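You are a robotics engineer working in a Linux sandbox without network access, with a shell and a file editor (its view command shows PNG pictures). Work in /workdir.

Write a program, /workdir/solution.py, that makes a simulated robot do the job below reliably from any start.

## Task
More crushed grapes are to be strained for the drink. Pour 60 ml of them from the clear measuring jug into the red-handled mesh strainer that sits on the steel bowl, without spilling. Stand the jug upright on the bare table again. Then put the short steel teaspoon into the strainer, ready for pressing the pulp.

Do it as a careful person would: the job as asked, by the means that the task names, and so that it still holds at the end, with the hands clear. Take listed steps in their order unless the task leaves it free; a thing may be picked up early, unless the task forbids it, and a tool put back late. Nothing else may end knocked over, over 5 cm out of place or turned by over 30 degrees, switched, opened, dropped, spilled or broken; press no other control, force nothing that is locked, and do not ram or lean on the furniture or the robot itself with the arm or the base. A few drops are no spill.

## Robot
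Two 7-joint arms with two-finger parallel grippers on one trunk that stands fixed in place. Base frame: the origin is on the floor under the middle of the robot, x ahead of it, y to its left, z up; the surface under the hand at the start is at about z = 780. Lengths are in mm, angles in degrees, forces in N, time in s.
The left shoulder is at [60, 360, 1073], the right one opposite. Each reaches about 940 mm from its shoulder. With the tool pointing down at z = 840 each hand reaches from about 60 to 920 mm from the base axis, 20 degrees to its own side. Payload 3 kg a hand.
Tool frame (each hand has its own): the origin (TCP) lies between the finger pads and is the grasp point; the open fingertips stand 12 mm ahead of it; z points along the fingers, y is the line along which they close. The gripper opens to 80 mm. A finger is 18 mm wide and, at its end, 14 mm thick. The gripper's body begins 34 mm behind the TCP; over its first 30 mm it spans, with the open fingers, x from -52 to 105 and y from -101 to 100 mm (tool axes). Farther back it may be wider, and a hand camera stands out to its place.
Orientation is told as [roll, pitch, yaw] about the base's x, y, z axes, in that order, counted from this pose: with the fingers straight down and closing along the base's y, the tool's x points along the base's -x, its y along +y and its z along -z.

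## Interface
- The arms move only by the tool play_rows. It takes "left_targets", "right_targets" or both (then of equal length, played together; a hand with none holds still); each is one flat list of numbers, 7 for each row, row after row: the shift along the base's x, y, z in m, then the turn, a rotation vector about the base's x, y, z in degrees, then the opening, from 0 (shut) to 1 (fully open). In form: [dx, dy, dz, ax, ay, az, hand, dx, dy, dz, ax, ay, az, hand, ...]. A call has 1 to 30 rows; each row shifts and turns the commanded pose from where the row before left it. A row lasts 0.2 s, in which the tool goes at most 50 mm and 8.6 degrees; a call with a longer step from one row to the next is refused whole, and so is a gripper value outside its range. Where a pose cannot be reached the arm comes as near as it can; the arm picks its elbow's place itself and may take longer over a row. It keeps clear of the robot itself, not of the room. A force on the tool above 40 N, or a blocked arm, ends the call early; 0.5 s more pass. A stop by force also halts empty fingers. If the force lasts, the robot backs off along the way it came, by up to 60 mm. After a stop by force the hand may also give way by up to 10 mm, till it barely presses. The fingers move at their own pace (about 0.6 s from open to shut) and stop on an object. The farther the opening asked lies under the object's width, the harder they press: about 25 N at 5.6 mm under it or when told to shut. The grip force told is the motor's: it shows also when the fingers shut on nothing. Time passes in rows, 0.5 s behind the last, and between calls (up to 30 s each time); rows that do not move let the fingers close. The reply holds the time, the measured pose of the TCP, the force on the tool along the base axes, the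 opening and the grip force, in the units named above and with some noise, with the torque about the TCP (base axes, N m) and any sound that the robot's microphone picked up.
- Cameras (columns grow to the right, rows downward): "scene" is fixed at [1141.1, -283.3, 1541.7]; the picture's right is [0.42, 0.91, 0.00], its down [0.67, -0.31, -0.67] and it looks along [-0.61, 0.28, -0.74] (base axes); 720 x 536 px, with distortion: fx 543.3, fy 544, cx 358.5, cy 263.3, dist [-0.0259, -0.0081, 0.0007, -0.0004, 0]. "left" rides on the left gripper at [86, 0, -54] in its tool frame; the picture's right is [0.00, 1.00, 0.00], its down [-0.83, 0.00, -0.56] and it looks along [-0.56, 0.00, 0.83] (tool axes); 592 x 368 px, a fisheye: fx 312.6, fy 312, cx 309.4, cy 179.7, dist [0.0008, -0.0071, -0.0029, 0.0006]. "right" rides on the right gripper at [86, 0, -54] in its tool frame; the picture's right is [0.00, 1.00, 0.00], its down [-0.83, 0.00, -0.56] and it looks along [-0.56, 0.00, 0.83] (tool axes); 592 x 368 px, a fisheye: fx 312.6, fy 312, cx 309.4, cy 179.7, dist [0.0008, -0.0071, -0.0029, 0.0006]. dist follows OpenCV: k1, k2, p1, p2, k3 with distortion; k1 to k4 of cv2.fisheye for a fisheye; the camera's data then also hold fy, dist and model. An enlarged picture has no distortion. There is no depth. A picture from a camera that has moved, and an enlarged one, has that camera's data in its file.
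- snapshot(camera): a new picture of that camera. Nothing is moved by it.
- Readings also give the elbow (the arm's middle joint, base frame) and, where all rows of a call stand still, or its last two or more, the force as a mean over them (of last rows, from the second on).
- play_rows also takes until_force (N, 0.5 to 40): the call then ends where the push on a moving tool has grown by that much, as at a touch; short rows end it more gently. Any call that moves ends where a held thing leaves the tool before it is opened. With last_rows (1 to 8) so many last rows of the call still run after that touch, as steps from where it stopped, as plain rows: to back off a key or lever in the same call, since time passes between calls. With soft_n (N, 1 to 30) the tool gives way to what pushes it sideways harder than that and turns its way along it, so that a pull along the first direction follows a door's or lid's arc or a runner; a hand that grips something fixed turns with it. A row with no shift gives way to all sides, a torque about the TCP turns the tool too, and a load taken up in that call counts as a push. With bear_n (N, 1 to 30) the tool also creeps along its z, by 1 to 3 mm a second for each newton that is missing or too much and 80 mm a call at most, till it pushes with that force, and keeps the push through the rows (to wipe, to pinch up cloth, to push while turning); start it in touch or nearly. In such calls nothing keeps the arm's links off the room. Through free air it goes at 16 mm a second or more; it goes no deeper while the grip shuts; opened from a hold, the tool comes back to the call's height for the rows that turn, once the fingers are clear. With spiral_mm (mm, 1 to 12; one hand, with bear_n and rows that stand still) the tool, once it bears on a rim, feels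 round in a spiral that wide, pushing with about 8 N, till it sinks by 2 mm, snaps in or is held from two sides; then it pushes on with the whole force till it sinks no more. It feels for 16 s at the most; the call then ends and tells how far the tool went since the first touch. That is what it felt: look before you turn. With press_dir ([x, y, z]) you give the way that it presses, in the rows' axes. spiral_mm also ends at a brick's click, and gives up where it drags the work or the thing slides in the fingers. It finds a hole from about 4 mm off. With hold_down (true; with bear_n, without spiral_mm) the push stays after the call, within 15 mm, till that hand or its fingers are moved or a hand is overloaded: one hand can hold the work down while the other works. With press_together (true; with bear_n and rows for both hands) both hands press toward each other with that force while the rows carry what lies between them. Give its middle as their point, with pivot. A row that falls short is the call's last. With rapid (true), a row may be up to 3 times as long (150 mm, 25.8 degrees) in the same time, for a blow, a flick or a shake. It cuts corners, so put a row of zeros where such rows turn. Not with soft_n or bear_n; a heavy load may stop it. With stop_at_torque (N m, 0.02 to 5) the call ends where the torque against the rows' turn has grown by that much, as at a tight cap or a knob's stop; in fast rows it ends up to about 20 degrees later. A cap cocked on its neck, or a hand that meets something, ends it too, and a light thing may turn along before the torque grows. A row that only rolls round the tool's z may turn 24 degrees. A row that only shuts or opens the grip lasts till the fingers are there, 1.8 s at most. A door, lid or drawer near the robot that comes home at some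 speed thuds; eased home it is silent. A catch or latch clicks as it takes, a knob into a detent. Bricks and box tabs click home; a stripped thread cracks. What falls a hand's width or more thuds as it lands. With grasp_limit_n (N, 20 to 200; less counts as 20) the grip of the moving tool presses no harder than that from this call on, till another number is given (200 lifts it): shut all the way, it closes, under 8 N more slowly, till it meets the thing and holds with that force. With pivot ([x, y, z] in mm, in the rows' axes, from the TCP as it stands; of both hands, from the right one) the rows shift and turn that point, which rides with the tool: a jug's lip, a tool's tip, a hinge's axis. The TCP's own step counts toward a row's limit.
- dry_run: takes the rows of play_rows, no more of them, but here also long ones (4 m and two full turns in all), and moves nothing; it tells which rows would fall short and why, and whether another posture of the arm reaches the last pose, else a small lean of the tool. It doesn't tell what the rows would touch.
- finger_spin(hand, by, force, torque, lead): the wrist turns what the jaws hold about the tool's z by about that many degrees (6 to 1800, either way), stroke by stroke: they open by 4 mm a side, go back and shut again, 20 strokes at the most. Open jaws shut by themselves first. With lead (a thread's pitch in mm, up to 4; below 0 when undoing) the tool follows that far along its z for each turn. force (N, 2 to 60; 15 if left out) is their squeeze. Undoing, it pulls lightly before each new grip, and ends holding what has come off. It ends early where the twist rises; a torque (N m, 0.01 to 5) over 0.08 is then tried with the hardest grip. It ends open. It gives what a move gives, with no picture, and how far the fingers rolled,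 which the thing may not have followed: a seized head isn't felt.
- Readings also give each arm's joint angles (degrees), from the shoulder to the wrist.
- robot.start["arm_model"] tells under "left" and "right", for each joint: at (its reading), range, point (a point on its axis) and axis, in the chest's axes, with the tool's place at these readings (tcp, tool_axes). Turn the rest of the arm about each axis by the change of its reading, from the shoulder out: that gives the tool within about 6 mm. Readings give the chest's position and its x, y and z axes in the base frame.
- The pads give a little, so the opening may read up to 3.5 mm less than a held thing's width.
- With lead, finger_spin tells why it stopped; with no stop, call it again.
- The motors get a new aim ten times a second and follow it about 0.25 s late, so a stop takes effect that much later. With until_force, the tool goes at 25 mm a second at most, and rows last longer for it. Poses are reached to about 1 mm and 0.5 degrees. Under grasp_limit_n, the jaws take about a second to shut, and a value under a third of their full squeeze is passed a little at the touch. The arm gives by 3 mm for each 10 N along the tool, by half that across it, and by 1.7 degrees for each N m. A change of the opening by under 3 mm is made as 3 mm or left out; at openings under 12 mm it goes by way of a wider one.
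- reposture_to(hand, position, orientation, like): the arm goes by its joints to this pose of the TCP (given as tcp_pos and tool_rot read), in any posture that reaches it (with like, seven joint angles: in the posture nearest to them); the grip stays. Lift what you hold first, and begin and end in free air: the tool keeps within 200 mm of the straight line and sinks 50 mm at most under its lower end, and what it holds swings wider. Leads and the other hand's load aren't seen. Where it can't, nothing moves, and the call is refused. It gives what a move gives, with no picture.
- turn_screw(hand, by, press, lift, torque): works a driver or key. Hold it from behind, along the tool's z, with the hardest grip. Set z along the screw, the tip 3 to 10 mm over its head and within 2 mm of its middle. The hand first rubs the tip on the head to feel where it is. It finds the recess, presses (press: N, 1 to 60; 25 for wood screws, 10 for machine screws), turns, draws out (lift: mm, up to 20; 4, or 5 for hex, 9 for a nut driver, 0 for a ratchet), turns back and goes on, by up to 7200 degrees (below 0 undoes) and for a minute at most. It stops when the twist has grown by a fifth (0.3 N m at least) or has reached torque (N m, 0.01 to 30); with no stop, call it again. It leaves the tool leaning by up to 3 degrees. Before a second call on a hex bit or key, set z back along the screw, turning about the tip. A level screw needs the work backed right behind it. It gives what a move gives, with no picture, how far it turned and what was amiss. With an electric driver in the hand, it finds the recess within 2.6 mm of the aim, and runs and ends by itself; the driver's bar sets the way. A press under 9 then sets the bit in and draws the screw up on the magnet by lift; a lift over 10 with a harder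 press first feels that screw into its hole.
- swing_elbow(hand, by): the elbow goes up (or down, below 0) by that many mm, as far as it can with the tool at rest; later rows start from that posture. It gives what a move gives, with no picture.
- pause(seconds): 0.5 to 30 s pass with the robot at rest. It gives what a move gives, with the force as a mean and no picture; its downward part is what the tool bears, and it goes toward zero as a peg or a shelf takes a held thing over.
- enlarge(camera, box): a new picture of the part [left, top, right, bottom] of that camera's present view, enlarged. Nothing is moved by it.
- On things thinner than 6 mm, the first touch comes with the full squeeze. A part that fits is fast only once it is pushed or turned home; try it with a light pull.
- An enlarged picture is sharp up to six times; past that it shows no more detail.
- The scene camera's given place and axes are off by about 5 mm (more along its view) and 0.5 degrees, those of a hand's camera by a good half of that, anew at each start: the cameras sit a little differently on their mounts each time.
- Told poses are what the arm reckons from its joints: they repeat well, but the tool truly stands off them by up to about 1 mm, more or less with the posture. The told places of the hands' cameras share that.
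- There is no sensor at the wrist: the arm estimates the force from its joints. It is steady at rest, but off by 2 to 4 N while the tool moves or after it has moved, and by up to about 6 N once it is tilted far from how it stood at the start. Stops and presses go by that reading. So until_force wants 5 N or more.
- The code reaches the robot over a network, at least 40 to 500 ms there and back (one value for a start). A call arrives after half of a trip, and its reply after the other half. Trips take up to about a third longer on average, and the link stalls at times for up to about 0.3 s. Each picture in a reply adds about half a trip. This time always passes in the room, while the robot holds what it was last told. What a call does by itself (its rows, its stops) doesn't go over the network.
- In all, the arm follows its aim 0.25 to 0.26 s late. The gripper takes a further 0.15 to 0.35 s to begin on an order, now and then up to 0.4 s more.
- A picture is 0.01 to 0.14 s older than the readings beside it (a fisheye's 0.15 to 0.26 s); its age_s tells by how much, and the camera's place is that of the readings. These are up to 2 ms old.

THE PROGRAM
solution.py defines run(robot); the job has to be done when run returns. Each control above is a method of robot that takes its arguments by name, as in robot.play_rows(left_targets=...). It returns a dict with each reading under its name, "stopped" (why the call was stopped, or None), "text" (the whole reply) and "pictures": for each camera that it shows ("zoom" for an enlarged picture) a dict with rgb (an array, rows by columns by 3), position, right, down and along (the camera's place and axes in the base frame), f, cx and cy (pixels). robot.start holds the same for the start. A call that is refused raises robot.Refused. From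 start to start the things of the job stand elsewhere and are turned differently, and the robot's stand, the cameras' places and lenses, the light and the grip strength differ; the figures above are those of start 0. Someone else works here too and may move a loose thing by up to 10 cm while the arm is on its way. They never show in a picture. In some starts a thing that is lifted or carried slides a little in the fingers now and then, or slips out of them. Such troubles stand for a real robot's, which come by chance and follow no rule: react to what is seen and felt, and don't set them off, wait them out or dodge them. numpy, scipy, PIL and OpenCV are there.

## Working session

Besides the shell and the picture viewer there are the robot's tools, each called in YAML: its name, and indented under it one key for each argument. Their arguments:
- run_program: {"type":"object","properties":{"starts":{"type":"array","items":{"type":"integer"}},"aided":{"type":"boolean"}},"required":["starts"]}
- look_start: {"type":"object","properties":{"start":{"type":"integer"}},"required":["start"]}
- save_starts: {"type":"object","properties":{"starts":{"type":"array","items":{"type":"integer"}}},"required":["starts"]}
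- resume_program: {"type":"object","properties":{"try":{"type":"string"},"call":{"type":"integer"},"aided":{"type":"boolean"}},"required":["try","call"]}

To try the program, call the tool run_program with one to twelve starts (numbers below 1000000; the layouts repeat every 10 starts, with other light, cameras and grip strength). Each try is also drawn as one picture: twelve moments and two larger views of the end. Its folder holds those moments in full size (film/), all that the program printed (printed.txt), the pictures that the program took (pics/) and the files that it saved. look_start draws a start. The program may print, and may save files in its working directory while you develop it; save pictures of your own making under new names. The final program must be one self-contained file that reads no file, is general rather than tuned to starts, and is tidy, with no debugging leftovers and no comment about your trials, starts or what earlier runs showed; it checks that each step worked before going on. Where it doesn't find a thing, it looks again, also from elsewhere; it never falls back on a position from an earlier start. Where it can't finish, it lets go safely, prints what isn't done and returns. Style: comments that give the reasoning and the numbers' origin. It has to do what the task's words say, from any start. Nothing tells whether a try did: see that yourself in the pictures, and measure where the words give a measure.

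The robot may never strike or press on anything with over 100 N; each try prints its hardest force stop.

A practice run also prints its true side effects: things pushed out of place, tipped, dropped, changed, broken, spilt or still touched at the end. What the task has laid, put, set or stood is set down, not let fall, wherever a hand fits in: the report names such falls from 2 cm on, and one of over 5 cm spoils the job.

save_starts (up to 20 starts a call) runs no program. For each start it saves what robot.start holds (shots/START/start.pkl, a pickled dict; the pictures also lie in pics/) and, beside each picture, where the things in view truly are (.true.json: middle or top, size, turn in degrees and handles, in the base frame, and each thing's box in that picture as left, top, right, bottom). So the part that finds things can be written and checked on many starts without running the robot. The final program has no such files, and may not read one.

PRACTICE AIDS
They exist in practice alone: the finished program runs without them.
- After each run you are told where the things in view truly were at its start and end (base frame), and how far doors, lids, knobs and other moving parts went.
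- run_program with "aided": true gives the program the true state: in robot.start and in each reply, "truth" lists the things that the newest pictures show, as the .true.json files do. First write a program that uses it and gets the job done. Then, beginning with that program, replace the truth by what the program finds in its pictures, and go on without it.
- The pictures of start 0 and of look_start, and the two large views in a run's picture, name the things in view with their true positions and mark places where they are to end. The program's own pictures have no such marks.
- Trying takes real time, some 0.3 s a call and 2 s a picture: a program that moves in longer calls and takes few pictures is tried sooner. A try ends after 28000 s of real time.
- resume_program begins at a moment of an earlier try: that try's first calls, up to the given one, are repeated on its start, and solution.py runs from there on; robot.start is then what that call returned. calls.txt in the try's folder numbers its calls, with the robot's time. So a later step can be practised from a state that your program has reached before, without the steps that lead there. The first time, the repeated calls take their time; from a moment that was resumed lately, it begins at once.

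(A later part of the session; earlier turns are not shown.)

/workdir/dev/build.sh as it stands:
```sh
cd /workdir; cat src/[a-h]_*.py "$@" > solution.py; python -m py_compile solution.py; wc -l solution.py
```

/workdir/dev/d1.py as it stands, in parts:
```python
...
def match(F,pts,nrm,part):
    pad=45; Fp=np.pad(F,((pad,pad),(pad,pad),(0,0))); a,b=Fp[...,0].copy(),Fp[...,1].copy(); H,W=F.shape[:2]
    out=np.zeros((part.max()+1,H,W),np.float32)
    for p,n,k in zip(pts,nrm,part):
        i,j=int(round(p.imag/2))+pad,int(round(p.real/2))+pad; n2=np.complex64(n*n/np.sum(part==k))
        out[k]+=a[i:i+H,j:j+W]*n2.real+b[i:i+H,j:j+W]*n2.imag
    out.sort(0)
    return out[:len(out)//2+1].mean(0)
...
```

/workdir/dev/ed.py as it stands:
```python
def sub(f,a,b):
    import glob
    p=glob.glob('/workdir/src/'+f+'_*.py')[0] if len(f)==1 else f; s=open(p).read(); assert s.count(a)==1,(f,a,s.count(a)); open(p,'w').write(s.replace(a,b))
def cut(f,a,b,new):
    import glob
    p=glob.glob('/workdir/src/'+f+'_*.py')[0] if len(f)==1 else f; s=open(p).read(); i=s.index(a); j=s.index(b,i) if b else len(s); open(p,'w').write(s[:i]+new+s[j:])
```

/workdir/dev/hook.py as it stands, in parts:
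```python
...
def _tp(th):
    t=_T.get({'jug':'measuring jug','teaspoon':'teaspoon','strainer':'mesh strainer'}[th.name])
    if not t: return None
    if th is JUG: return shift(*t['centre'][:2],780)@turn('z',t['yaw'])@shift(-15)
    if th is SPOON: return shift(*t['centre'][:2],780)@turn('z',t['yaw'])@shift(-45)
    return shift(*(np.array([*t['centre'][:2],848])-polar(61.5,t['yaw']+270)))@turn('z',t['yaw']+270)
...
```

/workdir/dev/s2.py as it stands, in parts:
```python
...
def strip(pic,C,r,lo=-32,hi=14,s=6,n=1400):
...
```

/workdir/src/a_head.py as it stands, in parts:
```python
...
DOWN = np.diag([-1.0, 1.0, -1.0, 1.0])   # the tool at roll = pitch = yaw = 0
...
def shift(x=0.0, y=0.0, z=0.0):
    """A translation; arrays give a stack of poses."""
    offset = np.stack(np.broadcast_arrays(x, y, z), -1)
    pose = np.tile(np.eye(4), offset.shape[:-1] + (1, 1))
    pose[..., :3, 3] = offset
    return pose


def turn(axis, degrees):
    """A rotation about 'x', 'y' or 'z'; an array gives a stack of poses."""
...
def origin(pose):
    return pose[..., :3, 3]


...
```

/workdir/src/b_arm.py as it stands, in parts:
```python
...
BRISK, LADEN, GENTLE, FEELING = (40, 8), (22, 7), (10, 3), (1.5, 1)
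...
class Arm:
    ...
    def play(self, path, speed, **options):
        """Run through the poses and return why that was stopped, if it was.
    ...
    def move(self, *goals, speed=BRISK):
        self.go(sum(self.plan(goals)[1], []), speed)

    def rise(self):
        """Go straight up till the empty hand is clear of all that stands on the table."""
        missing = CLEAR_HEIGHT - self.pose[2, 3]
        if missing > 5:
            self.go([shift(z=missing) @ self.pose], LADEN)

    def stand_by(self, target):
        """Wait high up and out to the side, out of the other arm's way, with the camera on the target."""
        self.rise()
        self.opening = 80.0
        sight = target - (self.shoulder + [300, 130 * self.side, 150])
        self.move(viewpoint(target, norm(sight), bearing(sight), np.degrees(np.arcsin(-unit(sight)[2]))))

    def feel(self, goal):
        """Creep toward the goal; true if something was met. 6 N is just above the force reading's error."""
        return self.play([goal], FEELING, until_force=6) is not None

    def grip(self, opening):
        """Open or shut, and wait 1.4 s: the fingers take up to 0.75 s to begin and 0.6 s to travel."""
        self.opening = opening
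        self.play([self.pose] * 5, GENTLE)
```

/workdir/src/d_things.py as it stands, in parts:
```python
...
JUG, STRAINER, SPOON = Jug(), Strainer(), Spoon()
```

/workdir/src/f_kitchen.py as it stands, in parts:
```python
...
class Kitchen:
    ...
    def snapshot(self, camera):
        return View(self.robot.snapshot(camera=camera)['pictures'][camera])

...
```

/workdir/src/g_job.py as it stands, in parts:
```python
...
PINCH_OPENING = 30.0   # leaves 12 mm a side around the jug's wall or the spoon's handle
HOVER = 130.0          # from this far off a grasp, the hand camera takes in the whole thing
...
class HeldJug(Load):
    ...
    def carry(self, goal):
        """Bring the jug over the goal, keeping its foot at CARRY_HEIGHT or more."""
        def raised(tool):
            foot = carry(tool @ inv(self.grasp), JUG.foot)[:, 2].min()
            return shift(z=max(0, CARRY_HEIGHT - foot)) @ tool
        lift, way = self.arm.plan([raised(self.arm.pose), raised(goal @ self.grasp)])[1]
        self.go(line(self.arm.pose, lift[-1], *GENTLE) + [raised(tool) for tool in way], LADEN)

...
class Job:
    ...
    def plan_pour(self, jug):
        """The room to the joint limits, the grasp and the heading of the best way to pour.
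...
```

run_program:
  starts: [0,1,3,4,126,130,131,132,149,13,5,7]
  aided: true

```text
start 0: the program ran to its end; ended at 216 s after 98 calls; force stops 0; side effects: measuring jug is still touched; picture: runs/022_start0/film.png
truly, at the start (base frame, mm): measuring jug middle [516.0, 4.0, 852.0], turned -24.0 degrees; mesh strainer middle [793.0, 21.0, 830.0], turned -112.0 degrees; dark wooden table top [870.0, 0.0, 780.0], turned -90.0 degrees; teaspoon middle [565.0, -220.0, 784.0], turned 12.0 degrees; black grape middle [724.0, 340.0, 791.0], turned -83.0 degrees; black grape middle [715.0, 364.0, 790.0], turned -174.0 degrees; black grape middle [710.0, 391.0, 791.0], turned 67.0 degrees; black grape middle [756.0, 336.0, 791.0], turned 39.0 degrees; black grape middle [728.0, 407.0, 790.0], turned 144.0 degrees; black grape middle [757.0, 369.0, 791.0], turned 119.0 degrees; grape dish middle [760.0, 375.0, 798.0], turned -90.0 degrees; black grape middle [755.0, 395.0, 790.0], turned -19.0 degrees; black grape middle [794.0, 331.0, 791.0], turned -145.0 degrees; black grape middle [786.0, 353.0, 790.0], turned -62.0 degrees; black grape middle [750.0, 422.0, 790.0], turned 12.0 degrees; black grape middle [780.0, 381.0, 791.0], turned -44.0 degrees
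truly, at the end (base frame, mm): measuring jug middle [504.0, 20.0, 866.0], turned -21.0 degrees; mesh strainer middle [793.0, 21.0, 830.0], turned -112.0 degrees; dark wooden table top [870.0, 0.0, 780.0], turned -90.0 degrees; teaspoon middle [565.0, -220.0, 784.0], turned 12.0 degrees; steel bowl middle [845.0, -2.0, 812.0], turned -90.0 degrees; pineapple print placemat middle [848.0, 0.0, 781.0], its own corners [[668.0, 260.0, 781.0], [668.0, -260.0, 781.0], [1028.0, -260.0, 781.0], [1028.0, 260.0, 781.0]], 100% lying open; right table drawer middle [607.0, -310.0, 679.0], slid to 0.0 (shut 0.0, open 320.0); ice cube middle [740.0, -317.0, 792.0], turned 102.0 degrees; ice cube middle [714.0, -338.0, 792.0], turned -104.0 degrees; black grape middle [724.0, 340.0, 791.0], turned -83.0 degrees; black grape middle [756.0, 336.0, 791.0], turned 39.0 degrees; black grape middle [715.0, 364.0, 790.0], turned -174.0 degrees; ice cube middle [703.0, -367.0, 792.0], turned 148.0 degrees; ice cube middle [756.0, -346.0, 792.0], turned 146.0 degrees
truly, parts that move: right table drawer slides from 0 (shut) to 320 (open) mm: 0 at the start, 0 to 0 on the way, 0 at the end

start 1: the program ran to its end; ended at 105 s after 54 calls; force stops 0; side effects: measuring jug tipped; spilled 61 ml or g; measuring jug was dropped, not set down; something was spilt; picture: runs/022_start1/film.png
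truly, at the start (base frame, mm): measuring jug middle [510.0, 398.0, 852.0], turned 161.0 degrees; mesh strainer middle [793.0, 121.0, 830.0], turned -112.0 degrees; teaspoon middle [436.0, -189.0, 784.0], turned -92.0 degrees; ice cube middle [714.0, -239.0, 792.0], turned -104.0 degrees; ice cube middle [703.0, -267.0, 792.0], turned 148.0 degrees; ice cube middle [740.0, -217.0, 792.0], turned 102.0 degrees; ice cube middle [756.0, -246.0, 792.0], turned 146.0 degrees; ice dish middle [745.0, -265.0, 798.0], turned -90.0 degrees; ice cube middle [716.0, -302.0, 792.0], turned 147.0 degrees
truly, at the end (base frame, mm): measuring jug middle [-385.0, 266.0, 66.0], turned -54.0 degrees; mesh strainer middle [793.0, 121.0, 830.0], turned -112.0 degrees; teaspoon middle [436.0, -189.0, 784.0], turned -92.0 degrees; black grape middle [710.0, 491.0, 791.0], turned 67.0 degrees; black grape middle [715.0, 464.0, 790.0], turned -174.0 degrees; black grape middle [724.0, 440.0, 791.0], turned -83.0 degrees; black grape middle [728.0, 507.0, 790.0], turned 144.0 degrees; black grape middle [756.0, 435.0, 791.0], turned 39.0 degrees; black grape middle [757.0, 468.0, 791.0], turned 119.0 degrees; grape dish middle [760.0, 475.0, 798.0], turned -90.0 degrees; black grape middle [755.0, 495.0, 790.0], turned -19.0 degrees; black grape middle [750.0, 521.0, 790.0], turned 12.0 degrees; black grape middle [780.0, 481.0, 791.0], turned -44.0 degrees; kitchen scale tare button middle [694.0, 665.0, 799.0], slid to -0.0 (shut 0.0, open 2.0); black grape middle [786.0, 453.0, 790.0], turned -62.0 degrees; black grape middle [782.0, 517.0, 791.0], turned -5.0 degrees
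truly, parts that move: kitchen scale tare button slides from 0 (shut) to 2 (open) mm: -0 at the start, -0 to -0 on the way, -0 at the end

start 3: the program ran to its end; ended at 216 s after 95 calls; force stops 0; side effects: measuring jug was dropped, not set down; picture: runs/022_start3/film.png
truly, at the start (base frame, mm): measuring jug middle [486.0, 443.0, 852.0], turned 144.0 degrees; mesh strainer middle [743.0, 121.0, 830.0], turned -112.0 degrees; dark wooden table top [820.0, 100.0, 780.0], turned -90.0 degrees; teaspoon middle [461.0, -33.0, 784.0], turned -88.0 degrees; ice cube middle [690.0, -217.0, 792.0], turned 102.0 degrees; ice cube middle [664.0, -239.0, 792.0], turned -104.0 degrees; ice cube middle [706.0, -246.0, 792.0], turned 146.0 degrees; ice cube middle [653.0, -267.0, 792.0], turned 148.0 degrees; ice dish middle [695.0, -265.0, 798.0], turned -90.0 degrees; ice cube middle [695.0, -278.0, 792.0], turned 132.0 degrees; ice cube middle [740.0, -251.0, 792.0], turned 3.0 degrees; ribbed glass middle [840.0, -235.0, 838.0], turned -90.0 degrees; ice cube middle [666.0, -302.0, 792.0], turned 147.0 degrees; ice cube middle [733.0, -290.0, 792.0], turned -3.0 degrees; ice cube middle [701.0, -311.0, 792.0], turned -140.0 degrees; ribbed glass middle [850.0, -330.0, 838.0], turned -73.0 degrees
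truly, at the end (base frame, mm): measuring jug middle [463.0, 474.0, 852.0], turned 138.0 degrees; mesh strainer middle [743.0, 121.0, 830.0], turned -112.0 degrees; dark wooden table top [820.0, 100.0, 780.0], turned -90.0 degrees; teaspoon middle [461.0, -33.0, 784.0], turned -88.0 degrees; black grape middle [660.0, 491.0, 791.0], turned 67.0 degrees; black grape middle [665.0, 464.0, 790.0], turned -174.0 degrees; black grape middle [678.0, 507.0, 790.0], turned 144.0 degrees; black grape middle [674.0, 440.0, 791.0], turned -83.0 degrees; kitchen scale tare button middle [644.0, 665.0, 799.0], slid to -0.0 (shut 0.0, open 2.0); black grape middle [700.0, 521.0, 790.0], turned 12.0 degrees; black grape middle [705.0, 495.0, 790.0], turned -19.0 degrees; black grape middle [707.0, 468.0, 791.0], turned 119.0 degrees; grape dish middle [710.0, 475.0, 798.0], turned -90.0 degrees; black grape middle [706.0, 435.0, 791.0], turned 39.0 degrees; black grape middle [732.0, 517.0, 791.0], turned -5.0 degrees; black grape middle [730.0, 481.0, 791.0], turned -44.0 degrees
truly, parts that move: kitchen scale tare button slides from 0 (shut) to 2 (open) mm: -0 at the start, -0 to -0 on the way, -0 at the end

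start 4: the program ran to its end; ended at 73 s after 37 calls; force stops 0; side effects: measuring jug tipped; spilled 63 ml or g; measuring jug was dropped, not set down; something was spilt; picture: runs/022_start4/film.png
truly, at the start (base frame, mm): measuring jug middle [466.0, 187.0, 852.0], turned -101.0 degrees; mesh strainer middle [743.0, 71.0, 830.0], turned -112.0 degrees; dark wooden table top [820.0, 50.0, 780.0], turned -90.0 degrees; teaspoon middle [462.0, -296.0, 784.0], turned 176.0 degrees; ice cube middle [653.0, -317.0, 792.0], turned 148.0 degrees; ice cube middle [664.0, -289.0, 792.0], turned -104.0 degrees; ice cube middle [690.0, -267.0, 792.0], turned 102.0 degrees; ice cube middle [666.0, -352.0, 792.0], turned 147.0 degrees; ice dish middle [695.0, -315.0, 798.0], turned -90.0 degrees; ice cube middle [695.0, -328.0, 792.0], turned 132.0 degrees; ice cube middle [706.0, -296.0, 792.0], turned 146.0 degrees; ice cube middle [701.0, -361.0, 792.0], turned -140.0 degrees; black grape middle [674.0, 390.0, 791.0], turned -83.0 degrees; ice cube middle [740.0, -301.0, 792.0], turned 3.0 degrees; ice cube middle [733.0, -340.0, 792.0], turned -3.0 degrees; black grape middle [706.0, 385.0, 791.0], turned 39.0 degrees
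truly, at the end (base frame, mm): measuring jug middle [163.0, 303.0, 65.0], turned 76.0 degrees; mesh strainer middle [743.0, 71.0, 830.0], turned -112.0 degrees; dark wooden table top [820.0, 50.0, 780.0], turned -90.0 degrees; teaspoon middle [462.0, -296.0, 784.0], turned 176.0 degrees; black grape middle [674.0, 390.0, 791.0], turned -83.0 degrees; black grape middle [665.0, 414.0, 790.0], turned -174.0 degrees; black grape middle [706.0, 385.0, 791.0], turned 39.0 degrees; black grape middle [660.0, 441.0, 791.0], turned 67.0 degrees; steel bowl middle [795.0, 48.0, 812.0], turned -90.0 degrees; black grape middle [707.0, 418.0, 791.0], turned 119.0 degrees; black grape middle [744.0, 381.0, 791.0], turned -145.0 degrees; grape dish middle [710.0, 425.0, 798.0], turned -90.0 degrees; pineapple print placemat middle [798.0, 50.0, 781.0], its own corners [[618.0, 310.0, 781.0], [618.0, -210.0, 781.0], [978.0, -210.0, 781.0], [978.0, 310.0, 781.0]], 100% lying open; black grape middle [678.0, 457.0, 790.0], turned 144.0 degrees; black grape middle [736.0, 403.0, 790.0], turned -62.0 degrees

start 126: the program ran to its end; ended at 216 s after 98 calls; force stops 0; side effects: none; picture: runs/022_start126/film.png
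truly, at the start (base frame, mm): measuring jug middle [386.0, 79.0, 852.0], turned 73.0 degrees; mesh strainer middle [693.0, 71.0, 830.0], turned -112.0 degrees; dark wooden table top [770.0, 50.0, 780.0], turned -90.0 degrees; teaspoon middle [493.0, -186.0, 784.0], turned -174.0 degrees; ice cube middle [640.0, -267.0, 792.0], turned 102.0 degrees; ice cube middle [614.0, -289.0, 792.0], turned -104.0 degrees; ice cube middle [656.0, -296.0, 792.0], turned 146.0 degrees; ice cube middle [603.0, -317.0, 792.0], turned 148.0 degrees; ice dish middle [645.0, -315.0, 798.0], turned -90.0 degrees; ice cube middle [690.0, -301.0, 792.0], turned 3.0 degrees; ice cube middle [645.0, -328.0, 792.0], turned 132.0 degrees; ribbed glass middle [790.0, -285.0, 838.0], turned -90.0 degrees; ice cube middle [616.0, -352.0, 792.0], turned 147.0 degrees; ice cube middle [683.0, -340.0, 792.0], turned -3.0 degrees; ice cube middle [651.0, -361.0, 792.0], turned -140.0 degrees; black grape middle [624.0, 390.0, 791.0], turned -83.0 degrees
truly, at the end (base frame, mm): measuring jug middle [393.0, 86.0, 852.0], turned 74.0 degrees; mesh strainer middle [693.0, 71.0, 830.0], turned -112.0 degrees; dark wooden table top [770.0, 50.0, 780.0], turned -90.0 degrees; teaspoon middle [493.0, -186.0, 784.0], turned -174.0 degrees; steel bowl middle [744.0, 48.0, 812.0], turned -90.0 degrees; pineapple print placemat middle [748.0, 50.0, 781.0], its own corners [[568.0, 310.0, 781.0], [568.0, -210.0, 781.0], [928.0, -210.0, 781.0], [928.0, 310.0, 781.0]], 100% lying open; black grape middle [624.0, 390.0, 791.0], turned -83.0 degrees; black grape middle [656.0, 385.0, 791.0], turned 39.0 degrees; black grape middle [615.0, 414.0, 790.0], turned -174.0 degrees; black grape middle [610.0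, 441.0, 791.0], turned 67.0 degrees; black grape middle [694.0, 381.0, 791.0], turned -145.0 degrees; black grape middle [657.0, 418.0, 791.0], turned 119.0 degrees; black grape middle [686.0, 403.0, 790.0], turned -62.0 degrees; grape dish middle [660.0, 425.0, 798.0], turned -90.0 degrees; black grape middle [628.0, 457.0, 790.0], turned 144.0 degrees; black grape middle [655.0, 445.0, 790.0], turned -19.0 degrees

start 130: the program ran to its end; ended at 215 s after 97 calls; force stops 0; side effects: none; picture: runs/022_start130/film.png
truly, at the start (base frame, mm): measuring jug middle [516.0, 4.0, 852.0], turned -24.0 degrees; mesh strainer middle [793.0, 21.0, 830.0], turned -112.0 degrees; dark wooden table top [870.0, 0.0, 780.0], turned -90.0 degrees; teaspoon middle [565.0, -220.0, 784.0], turned 11.0 degrees; ice cube middle [714.0, -339.0, 792.0], turned -104.0 degrees; black grape middle [724.0, 340.0, 791.0], turned -83.0 degrees; ice cube middle [703.0, -367.0, 792.0], turned 148.0 degrees; black grape middle [715.0, 364.0, 790.0], turned -174.0 degrees; ice cube middle [740.0, -317.0, 792.0], turned 102.0 degrees; black grape middle [756.0, 335.0, 791.0], turned 39.0 degrees; black grape middle [710.0, 391.0, 791.0], turned 67.0 degrees; ice cube middle [716.0, -402.0, 792.0], turned 147.0 degrees; ice dish middle [745.0, -365.0, 798.0], turned -90.0 degrees; ice cube middle [756.0, -346.0, 792.0], turned 146.0 degrees; ice cube middle [745.0, -378.0, 792.0], turned 132.0 degrees; black grape middle [757.0, 368.0, 791.0], turned 119.0 degrees
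truly, at the end (base frame, mm): measuring jug middle [528.0, 1.0, 852.0], turned -25.0 degrees; mesh strainer middle [793.0, 21.0, 830.0], turned -112.0 degrees; dark wooden table top [870.0, 0.0, 780.0], turned -90.0 degrees; teaspoon middle [565.0, -220.0, 784.0], turned 11.0 degrees; steel bowl middle [845.0, -2.0, 812.0], turned -90.0 degrees; pineapple print placemat middle [848.0, 0.0, 781.0], its own corners [[668.0, 260.0, 781.0], [668.0, -260.0, 781.0], [1028.0, -260.0, 781.0], [1028.0, 260.0, 781.0]], 100% lying open; right table drawer middle [607.0, -310.0, 679.0], slid to 0.0 (shut 0.0, open 320.0); ice cube middle [740.0, -317.0, 792.0], turned 102.0 degrees; ice cube middle [714.0, -339.0, 792.0], turned -104.0 degrees; ice cube middle [703.0, -367.0, 792.0], turned 148.0 degrees; ice cube middle [756.0, -346.0, 792.0], turned 146.0 degrees; ice dish middle [745.0, -365.0, 798.0], turned -90.0 degrees; ice cube middle [745.0, -378.0, 792.0], turned 132.0 degrees; ice cube middle [790.0, -351.0, 792.0], turned 3.0 degrees; ice cube middle [716.0, -402.0, 792.0], turned 147.0 degrees; ice cube middle [783.0, -390.0, 792.0], turned -3.0 degrees
truly, parts that move: right table drawer slides from 0 (shut) to 320 (open) mm: 0 at the start, 0 to 0 on the way, 0 at the end

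start 131: the program ran to its end; ended at 197 s after 96 calls; force stops 0; side effects: none; picture: runs/022_start131/film.png
truly, at the start (base frame, mm): measuring jug middle [510.0, 398.0, 852.0], turned 161.0 degrees; mesh strainer middle [793.0, 121.0, 830.0], turned -112.0 degrees; teaspoon middle [436.0, -189.0, 784.0], turned -92.0 degrees; ice cube middle [714.0, -239.0, 792.0], turned -104.0 degrees; ice cube middle [740.0, -217.0, 792.0], turned 102.0 degrees; ice cube middle [703.0, -267.0, 792.0], turned 148.0 degrees; ice cube middle [756.0, -246.0, 792.0], turned 146.0 degrees; ice dish middle [745.0, -265.0, 798.0], turned -90.0 degrees; ice cube middle [745.0, -278.0, 792.0], turned 132.0 degrees; ice cube middle [716.0, -302.0, 792.0], turned 147.0 degrees; ice cube middle [790.0, -251.0, 792.0], turned 3.0 degrees; ice cube middle [751.0, -311.0, 792.0], turned -140.0 degrees; ice cube middle [783.0, -290.0, 792.0], turned -3.0 degrees; ribbed glass middle [890.0, -235.0, 838.0], turned -90.0 degrees; black grape middle [724.0, 440.0, 791.0], turned -83.0 degrees; black grape middle [715.0, 464.0, 790.0], turned -174.0 degrees
truly, at the end (base frame, mm): measuring jug middle [481.0, 418.0, 852.0], turned 160.0 degrees; mesh strainer middle [793.0, 121.0, 830.0], turned -112.0 degrees; teaspoon middle [436.0, -189.0, 784.0], turned -92.0 degrees; grape dish middle [760.0, 475.0, 798.0], turned -90.0 degrees; kitchen scale middle [780.0, 720.0, 789.0], turned -90.0 degrees
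truly, parts that move: kitchen scale tare button slides from 0 (shut) to 2 (open) mm: -0 at the start, -0 to -0 on the way, -0 at the end

start 132: the program ran to its end; ended at 217 s after 97 calls; force stops 0; side effects: none; picture: runs/022_start132/film.png
truly, at the start (base frame, mm): measuring jug middle [473.0, 144.0, 852.0], turned -142.0 degrees; mesh strainer middle [743.0, 71.0, 830.0], turned -112.0 degrees; dark wooden table top [820.0, 50.0, 780.0], turned -90.0 degrees; teaspoon middle [384.0, -347.0, 784.0], turned -109.0 degrees; ice cube middle [664.0, -288.0, 792.0], turned -104.0 degrees; ice cube middle [690.0, -267.0, 792.0], turned 102.0 degrees; ice cube middle [653.0, -317.0, 792.0], turned 148.0 degrees; ice cube middle [706.0, -296.0, 792.0], turned 146.0 degrees; ice dish middle [695.0, -315.0, 798.0], turned -90.0 degrees; ice cube middle [695.0, -328.0, 792.0], turned 132.0 degrees; black grape middle [674.0, 390.0, 791.0], turned -83.0 degrees; ice cube middle [666.0, -352.0, 792.0], turned 147.0 degrees; ice cube middle [740.0, -301.0, 792.0], turned 3.0 degrees; ribbed glass middle [840.0, -285.0, 838.0], turned -90.0 degrees; black grape middle [665.0, 414.0, 790.0], turned -174.0 degrees; ice cube middle [701.0, -361.0, 792.0], turned -140.0 degrees
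truly, at the end (base frame, mm): measuring jug middle [467.0, 139.0, 852.0], turned -142.0 degrees; mesh strainer middle [743.0, 71.0, 830.0], turned -112.0 degrees; dark wooden table top [820.0, 50.0, 780.0], turned -90.0 degrees; teaspoon middle [384.0, -347.0, 784.0], turned -109.0 degrees; black grape middle [674.0, 390.0, 791.0], turned -83.0 degrees; black grape middle [665.0, 414.0, 790.0], turned -174.0 degrees; black grape middle [706.0, 386.0, 791.0], turned 39.0 degrees; steel bowl middle [795.0, 48.0, 812.0], turned -90.0 degrees; black grape middle [660.0, 441.0, 791.0], turned 67.0 degrees; pineapple print placemat middle [798.0, 50.0, 781.0], its own corners [[618.0, 310.0, 781.0], [618.0, -210.0, 781.0], [978.0, -210.0, 781.0], [978.0, 310.0, 781.0]], 100% lying open; black grape middle [707.0, 419.0, 791.0], turned 119.0 degrees; black grape middle [744.0, 381.0, 791.0], turned -145.0 degrees; grape dish middle [710.0, 425.0, 798.0], turned -90.0 degrees; black grape middle [678.0, 457.0, 790.0], turned 144.0 degrees; black grape middle [736.0, 403.0, 790.0], turned -62.0 degrees; black grape middle [705.0, 445.0, 790.0], turned -19.0 degrees

start 149: the program ran to its end; ended at 37 s after 18 calls; force stops 0; side effects: measuring jug tipped; measuring jug was dropped, not set down; picture: runs/022_start149/film.png
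truly, at the start (base frame, mm): measuring jug middle [452.0, 318.0, 852.0], turned 50.0 degrees; mesh strainer middle [743.0, 71.0, 830.0], turned -112.0 degrees; teaspoon middle [450.0, -279.0, 784.0], turned 167.0 degrees; black grape middle [674.0, 390.0, 791.0], turned -83.0 degrees; black grape middle [665.0, 414.0, 790.0], turned -174.0 degrees; black grape middle [660.0, 441.0, 791.0], turned 67.0 degrees; black grape middle [706.0, 385.0, 791.0], turned 39.0 degrees; black grape middle [707.0, 418.0, 791.0], turned 119.0 degrees; grape dish middle [710.0, 425.0, 798.0], turned -90.0 degrees; black grape middle [678.0, 457.0, 790.0], turned 144.0 degrees; black grape middle [705.0, 445.0, 790.0], turned -19.0 degrees; black grape middle [744.0, 381.0, 791.0], turned -145.0 degrees; black grape middle [736.0, 403.0, 790.0], turned -62.0 degrees; black grape middle [730.0, 431.0, 791.0], turned -44.0 degrees; black grape middle [700.0, 471.0, 790.0], turned 12.0 degrees; black grape middle [757.0, 419.0, 790.0], turned 50.0 degrees
truly, at the end (base frame, mm): measuring jug middle [600.0, 291.0, 832.0], turned 81.0 degrees; mesh strainer middle [743.0, 71.0, 830.0], turned -112.0 degrees; teaspoon middle [450.0, -279.0, 784.0], turned 167.0 degrees; black grape middle [675.0, 390.0, 791.0], turned -83.0 degrees; black grape middle [666.0, 415.0, 790.0], turned -174.0 degrees; black grape middle [661.0, 441.0, 791.0], turned 67.0 degrees; black grape middle [707.0, 386.0, 791.0], turned 39.0 degrees; black grape middle [679.0, 457.0, 790.0], turned 144.0 degrees; black grape middle [708.0, 419.0, 791.0], turned 119.0 degrees; grape dish middle [712.0, 426.0, 798.0], turned -90.0 degrees; black grape middle [706.0, 446.0, 790.0], turned -19.0 degrees; black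 grape middle [701.0, 472.0, 790.0], turned 12.0 degrees; black grape middle [737.0, 404.0, 790.0], turned -61.0 degrees; black grape middle [745.0, 382.0, 791.0], turned -145.0 degrees; black grape middle [731.0, 432.0, 791.0], turned -43.0 degrees

start 13: the program ran to its end; ended at 189 s after 97 calls; force stops 0; side effects: none; picture: runs/022_start13/film.png
truly, at the start (base frame, mm): measuring jug middle [486.0, 443.0, 852.0], turned 144.0 degrees; mesh strainer middle [743.0, 121.0, 830.0], turned -112.0 degrees; teaspoon middle [461.0, -33.0, 784.0], turned -88.0 degrees; ice cube middle [690.0, -217.0, 792.0], turned 102.0 degrees; ice cube middle [664.0, -239.0, 792.0], turned -104.0 degrees; ice cube middle [706.0, -246.0, 792.0], turned 146.0 degrees; ice cube middle [653.0, -267.0, 792.0], turned 148.0 degrees; ice dish middle [695.0, -265.0, 798.0], turned -90.0 degrees; ice cube middle [740.0, -251.0, 792.0], turned 3.0 degrees; ice cube middle [695.0, -278.0, 792.0], turned 132.0 degrees; ribbed glass middle [840.0, -235.0, 838.0], turned -90.0 degrees; ice cube middle [666.0, -302.0, 792.0], turned 147.0 degrees; ice cube middle [733.0, -290.0, 792.0], turned -3.0 degrees; ice cube middle [701.0, -311.0, 792.0], turned -140.0 degrees; ribbed glass middle [850.0, -330.0, 838.0], turned -73.0 degrees; steel bowl middle [795.0, 98.0, 812.0], turned -90.0 degrees
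truly, at the end (base frame, mm): measuring jug middle [484.0, 452.0, 852.0], turned 144.0 degrees; mesh strainer middle [743.0, 121.0, 830.0], turned -112.0 degrees; teaspoon middle [461.0, -33.0, 784.0], turned -88.0 degrees; black grape middle [660.0, 491.0, 791.0], turned 67.0 degrees; black grape middle [665.0, 464.0, 790.0], turned -174.0 degrees; black grape middle [678.0, 507.0, 790.0], turned 144.0 degrees; black grape middle [674.0, 440.0, 791.0], turned -83.0 degrees; black grape middle [700.0, 521.0, 790.0], turned 12.0 degrees; black grape middle [705.0, 495.0, 790.0], turned -19.0 degrees; black grape middle [707.0, 468.0, 791.0], turned 119.0 degrees; grape dish middle [710.0, 475.0, 798.0], turned -90.0 degrees; kitchen scale tare button middle [644.0, 665.0, 799.0], slid to -0.0 (shut 0.0, open 2.0); black grape middle [706.0, 435.0, 791.0], turned 39.0 degrees; black grape middle [730.0, 481.0, 791.0], turned -44.0 degrees; black grape middle [732.0, 517.0, 791.0], turned -5.0 degrees; black grape middle [736.0, 453.0, 790.0], turned -62.0 degrees
truly, parts that move: kitchen scale tare button slides from 0 (shut) to 2 (open) mm: -0 at the start, -0 to -0 on the way, -0 at the end

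start 5: the program ran to its end; ended at 223 s after 97 calls; force stops 0; side effects: none; picture: runs/022_start5/film.png
truly, at the start (base frame, mm): measuring jug middle [486.0, 173.0, 852.0], turned 11.0 degrees; mesh strainer middle [743.0, 71.0, 830.0], turned -112.0 degrees; teaspoon middle [512.0, -159.0, 784.0], turned -9.0 degrees; ice cube middle [664.0, -289.0, 792.0], turned -104.0 degrees; ice cube middle [690.0, -267.0, 792.0], turned 102.0 degrees; ice cube middle [653.0, -317.0, 792.0], turned 148.0 degrees; ice cube middle [706.0, -296.0, 792.0], turned 146.0 degrees; ice dish middle [695.0, -315.0, 798.0], turned -90.0 degrees; ice cube middle [666.0, -352.0, 792.0], turned 147.0 degrees; ice cube middle [695.0, -328.0, 792.0], turned 132.0 degrees; ice cube middle [740.0, -301.0, 792.0], turned 3.0 degrees; ice cube middle [701.0, -361.0, 792.0], turned -140.0 degrees; ice cube middle [733.0, -340.0, 792.0], turned -3.0 degrees
truly, at the end (base frame, mm): measuring jug middle [494.0, 177.0, 852.0], turned 12.0 degrees; mesh strainer middle [743.0, 71.0, 830.0], turned -112.0 degrees; dark wooden table top [820.0, 50.0, 780.0], turned -90.0 degrees; teaspoon middle [512.0, -159.0, 784.0], turned -9.0 degrees; black grape middle [674.0, 390.0, 791.0], turned -83.0 degrees; steel bowl middle [795.0, 48.0, 812.0], turned -90.0 degrees; black grape middle [706.0, 385.0, 791.0], turned 39.0 degrees; pineapple print placemat middle [798.0, 50.0, 781.0], its own corners [[618.0, 310.0, 781.0], [618.0, -210.0, 781.0], [978.0, -210.0, 781.0], [978.0, 310.0, 781.0]], 100% lying open; black grape middle [665.0, 414.0, 790.0], turned -174.0 degrees; black grape middle [744.0, 381.0, 791.0], turned -145.0 degrees; black grape middle [660.0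, 441.0, 791.0], turned 67.0 degrees; black grape middle [707.0, 418.0, 791.0], turned 119.0 degrees; black grape middle [736.0, 403.0, 790.0], turned -62.0 degrees; grape dish middle [710.0, 425.0, 798.0], turned -90.0 degrees; black grape middle [678.0, 457.0, 790.0], turned 144.0 degrees; black grape middle [705.0, 445.0, 790.0], turned -19.0 degrees

start 7: the program ran to its end; ended at 203 s after 94 calls; force stops 0; side effects: measuring jug tipped; measuring jug was dropped, not set down; picture: runs/022_start7/film.png
truly, at the start (base frame, mm): measuring jug middle [398.0, 407.0, 852.0], turned 153.0 degrees; mesh strainer middle [693.0, 71.0, 830.0], turned -112.0 degrees; dark wooden table top [770.0, 50.0, 780.0], turned -90.0 degrees; teaspoon middle [423.0, -240.0, 784.0], turned 103.0 degrees; black grape middle [624.0, 390.0, 791.0], turned -83.0 degrees; black grape middle [615.0, 414.0, 790.0], turned -174.0 degrees; black grape middle [656.0, 385.0, 791.0], turned 39.0 degrees; black grape middle [610.0, 441.0, 791.0], turned 67.0 degrees; black grape middle [657.0, 418.0, 791.0], turned 119.0 degrees; grape dish middle [660.0, 425.0, 798.0], turned -90.0 degrees; black grape middle [694.0, 381.0, 791.0], turned -145.0 degrees; black grape middle [686.0, 403.0, 790.0], turned -62.0 degrees; black grape middle [628.0, 457.0, 790.0], turned 144.0 degrees; black grape middle [655.0, 445.0, 790.0], turned -19.0 degrees; black grape middle [680.0, 431.0, 791.0], turned -44.0 degrees; ice cube middle [640.0, -267.0, 792.0], turned 102.0 degrees
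truly, at the end (base frame, mm): measuring jug middle [372.0, 545.0, 828.0], turned -177.0 degrees; mesh strainer middle [693.0, 71.0, 830.0], turned -112.0 degrees; teaspoon middle [423.0, -240.0, 784.0], turned 103.0 degrees; black grape middle [615.0, 414.0, 790.0], turned -174.0 degrees; black grape middle [610.0, 441.0, 791.0], turned 67.0 degrees; black grape middle [624.0, 390.0, 791.0], turned -83.0 degrees; black grape middle [628.0, 457.0, 790.0], turned 144.0 degrees; black grape middle [656.0, 385.0, 791.0], turned 39.0 degrees; black grape middle [657.0, 418.0, 791.0], turned 119.0 degrees; grape dish middle [660.0, 425.0, 798.0], turned -90.0 degrees; black grape middle [655.0, 445.0, 790.0], turned -19.0 degrees; black grape middle [650.0, 471.0, 790.0], turned 12.0 degrees; black grape middle [680.0, 431.0, 791.0], turned -44.0 degrees; black grape middle [686.0, 403.0, 790.0], turned -62.0 degrees; black grape middle [682.0, 467.0, 791.0], turned -5.0 degrees; black grape middle [707.0, 419.0, 790.0], turned 50.0 degrees
truly, parts that move: kitchen scale tare button slides from 0 (shut) to 2 (open) mm: -0 at the start, -0 to -0 on the way, -0 at the end
```

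```bash
cd /workdir; cat > dev/l1.py <<'EOF'
import sys,glob,re
for d in sorted(glob.glob('/workdir/runs/'+sys.argv[1]+'*')):
    out=[];F=None
    for l in open(d+'/printed.txt'):
        m=re.match(r'LIFT (\d+) (\w+) w (\S+) F (\S+) slide (\[.*\]) (\S+) ?(.*)',l)
        if m:
            F=m[4]; s=eval(m[5]); out.append(m[2][0]+(m[5].replace(' ','')+m[7]+'(w%s>%s)'%(m[3],m[6]) if max(map(abs,s))>2 or m[7] else ''))
        elif 'DOWN' in l: out.append(re.sub(r'\s+',' ',l)[:90])
        elif 'Error' in l: out.append(l.strip())
    print(d[14:],F,' '.join(out))
EOF
python dev/l1.py 022
```

```text
022_start0 24.7 u[3,-1,14](w2.9>2.9) h u h u h u h u h  DOWN [ 0. -8. 6.] None 
022_start1 36.6 u h[-1,-1,3](w2.9>2.9) u[22,-113,90]OUT z99(w3.1>0.0) h u h[71,-61,255]OUT z123(w2.9>0.0)
022_start126 34.3 h u h u h u h[0,0,3](w2.9>2.8) u h u
022_start13 41.5 u h u h u h u h u[3,0,19](w2.9>2.9) h
022_start130 22.9 u h u[3,0,18](w3.0>3.0) h u h u[3,0,17](w3.0>3.0) h u h
022_start131 26.0 u[3,0,20](w2.9>2.9) h u h u h  DOWN [-2. -1. 3.] None  u[2,0,19](w2.9>2.9) h u h[17,-19,109]OUT z52(w2.9>0.0)
022_start132 23.2 h u h u h u h u h u
022_start149 39.6 u h[119,-57,229]OUT z123(w2.8>0.0)
022_start3 21.5 u[2,0,10](w2.9>2.9) h u h u h u h[30,18,166]OUT z123(w2.9>0.0) u h
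022_start4 21.8 h u h u[113,-169,128]OUT z102(w3.1>0.0)
022_start5 30.0 h u h u h u h u h u
022_start7 43.8 u h u h u h u[1,0,10](w2.8>2.8) h[1,1,3](w2.8>2.8) u h[92,-63,218]OUT z105(w2.8>0.0)
```

```bash
cd /workdir && cat > dev/lifts.py <<'EOF'

# how does the jug fare when it is carried low and only then raised?
def _main(robot):
    job=Job(robot); k=job.kitchen; arm=job.left
    k.places[STRAINER]=_tp(STRAINER); k.places[JUG]=H=_tp(JUG)
    job.right.stand_by(origin(k.places[STRAINER]))
    room,grasp,h=job.plan_pour(k.places[JUG])
    arm.opening=PINCH_OPENING; arm.move(_tp(JUG)@grasp@shift(z=-HOVER))
    def rel():
        k.snapshot('left'); return carry(inv(arm.pose),np.array([_T['measuring jug']['centre']],float))[0]
    dy=-110 if H[1,3]>150 else 110
    for n in range(10):
        J=_tp(JUG); k.places[JUG]=J
        arm.play([J@grasp@shift(z=-60)]*(n==0)+[J@grasp],GENTLE); arm.grip(0); g=inv(J)@arm.pose
        c0=carry(inv(arm.pose),np.array([_T['measuring jug']['centre']],float))[0]; w=arm.width; F=job.readings['left_gripper_force']
        def tilted(t): return H@shift(-50)@turn('y',-t)@shift(50)
        def say(tag,st):
            c1=rel(); print('LIFT',n,tag,'w',w,'F',F,'slide',(c1-c0).round().astype(int).tolist(),arm.width,'OUT %s z%.0f'%(st[11:17],(arm.pose-J@g)[2,3]) if st else ''); return c1
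        def again():
            arm.grip(30); arm.rise(); k.snapshot('scene')
            if abs(_T['measuring jug']['centre'][2]-852.5)>3: print('DOWN TIPPED'); return False
            arm.move(_tp(JUG)@grasp@shift(z=-60)); return True
        st=arm.play([shift(z=30)@J@g],GENTLE) or arm.play([shift(0,dy,30)@H@turn('z',20)@g,shift(z=30)@H@g],LADEN)
        c1=say('low',st)
        if st or norm(c1-c0)>24:
            if again(): continue
            return
        g=g@shift(*(c0-c1)); c0=c1
        up=shift(z=110)@tilted(45)@g
        st=arm.play([up,shift(60,-100)@up,up],LADEN)
        c1=say('HIGH',st)
        if st:
            if again(): continue
            return
        g=g@shift(*(c0-c1))
        st=arm.play([shift(z=30)@H@g,shift(z=8)@H@g],(15,6))
        arm.feel(shift(z=-10)@H@g); arm.feel(shift(z=-3)@H@g); p=arm.pose; arm.grip(30); k.snapshot('left')
        c2=carry(inv(p),np.array([_T['measuring jug']['centre']],float))[0]
        if norm(c2-c1)>4: print('  DOWN',(c2-c1).round(),st)
        if abs(_T['measuring jug']['centre'][2]-852.5)>3 and not again(): return
EOF
bash dev/build.sh dev/hook.py dev/lifts.py
```

```text
1186 solution.py
```

```bash
cd /workdir/dev && python - <<'EOF'
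from ed import *
cut('lifts.py',"        g=g@shift(*(c0-c1)); c0=c1\n","        g=g@shift(*(c0-c1))\n        st=arm.play([shift(z=30)@H","")
sub('lifts.py',"how does the jug fare when it is carried low and only then raised?","does a jug that slips during a low carry stay upright?")
sub('lifts.py',"range(10)","range(12)")
sub('lifts.py',"st=arm.play([shift(z=30)@H@g,shift(z=8)@H@g],(15,6))","st=arm.play([shift(z=6)@H@g],(15,6))")
sub('lifts.py',"arm.feel(shift(z=-10)@H@g); arm.feel(shift(z=-3)@H@g);","arm.feel(shift(z=-4)@H@g);")
EOF
cd .. && bash dev/build.sh dev/hook.py dev/lifts.py; tail -22 dev/lifts.py | cut -c1-140
```

```text
1179 solution.py
    for n in range(12):
        J=_tp(JUG); k.places[JUG]=J
        arm.play([J@grasp@shift(z=-60)]*(n==0)+[J@grasp],GENTLE); arm.grip(0); g=inv(J)@arm.pose
        c0=carry(inv(arm.pose),np.array([_T['measuring jug']['centre']],float))[0]; w=arm.width; F=job.readings['left_gripper_force']
        def tilted(t): return H@shift(-50)@turn('y',-t)@shift(50)
        def say(tag,st):
            c1=rel(); print('LIFT',n,tag,'w',w,'F',F,'slide',(c1-c0).round().astype(int).tolist(),arm.width,'OUT %s z%.0f'%(st[11:17],(arm.p
        def again():
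            arm.grip(30); arm.rise(); k.snapshot('scene')
            if abs(_T['measuring jug']['centre'][2]-852.5)>3: print('DOWN TIPPED'); return False
            arm.move(_tp(JUG)@grasp@shift(z=-60)); return True
        st=arm.play([shift(z=30)@J@g],GENTLE) or arm.play([shift(0,dy,30)@H@turn('z',20)@g,shift(z=30)@H@g],LADEN)
        c1=say('low',st)
        if st or norm(c1-c0)>24:
            if again(): continue
            return
        g=g@shift(*(c0-c1))
        st=arm.play([shift(z=6)@H@g],(15,6))
        arm.feel(shift(z=-4)@H@g); p=arm.pose; arm.grip(30); k.snapshot('left')
        c2=carry(inv(p),np.array([_T['measuring jug']['centre']],float))[0]
        if norm(c2-c1)>4: print('  DOWN',(c2-c1).round(),st)
        if abs(_T['measuring jug']['centre'][2]-852.5)>3 and not again(): return
```

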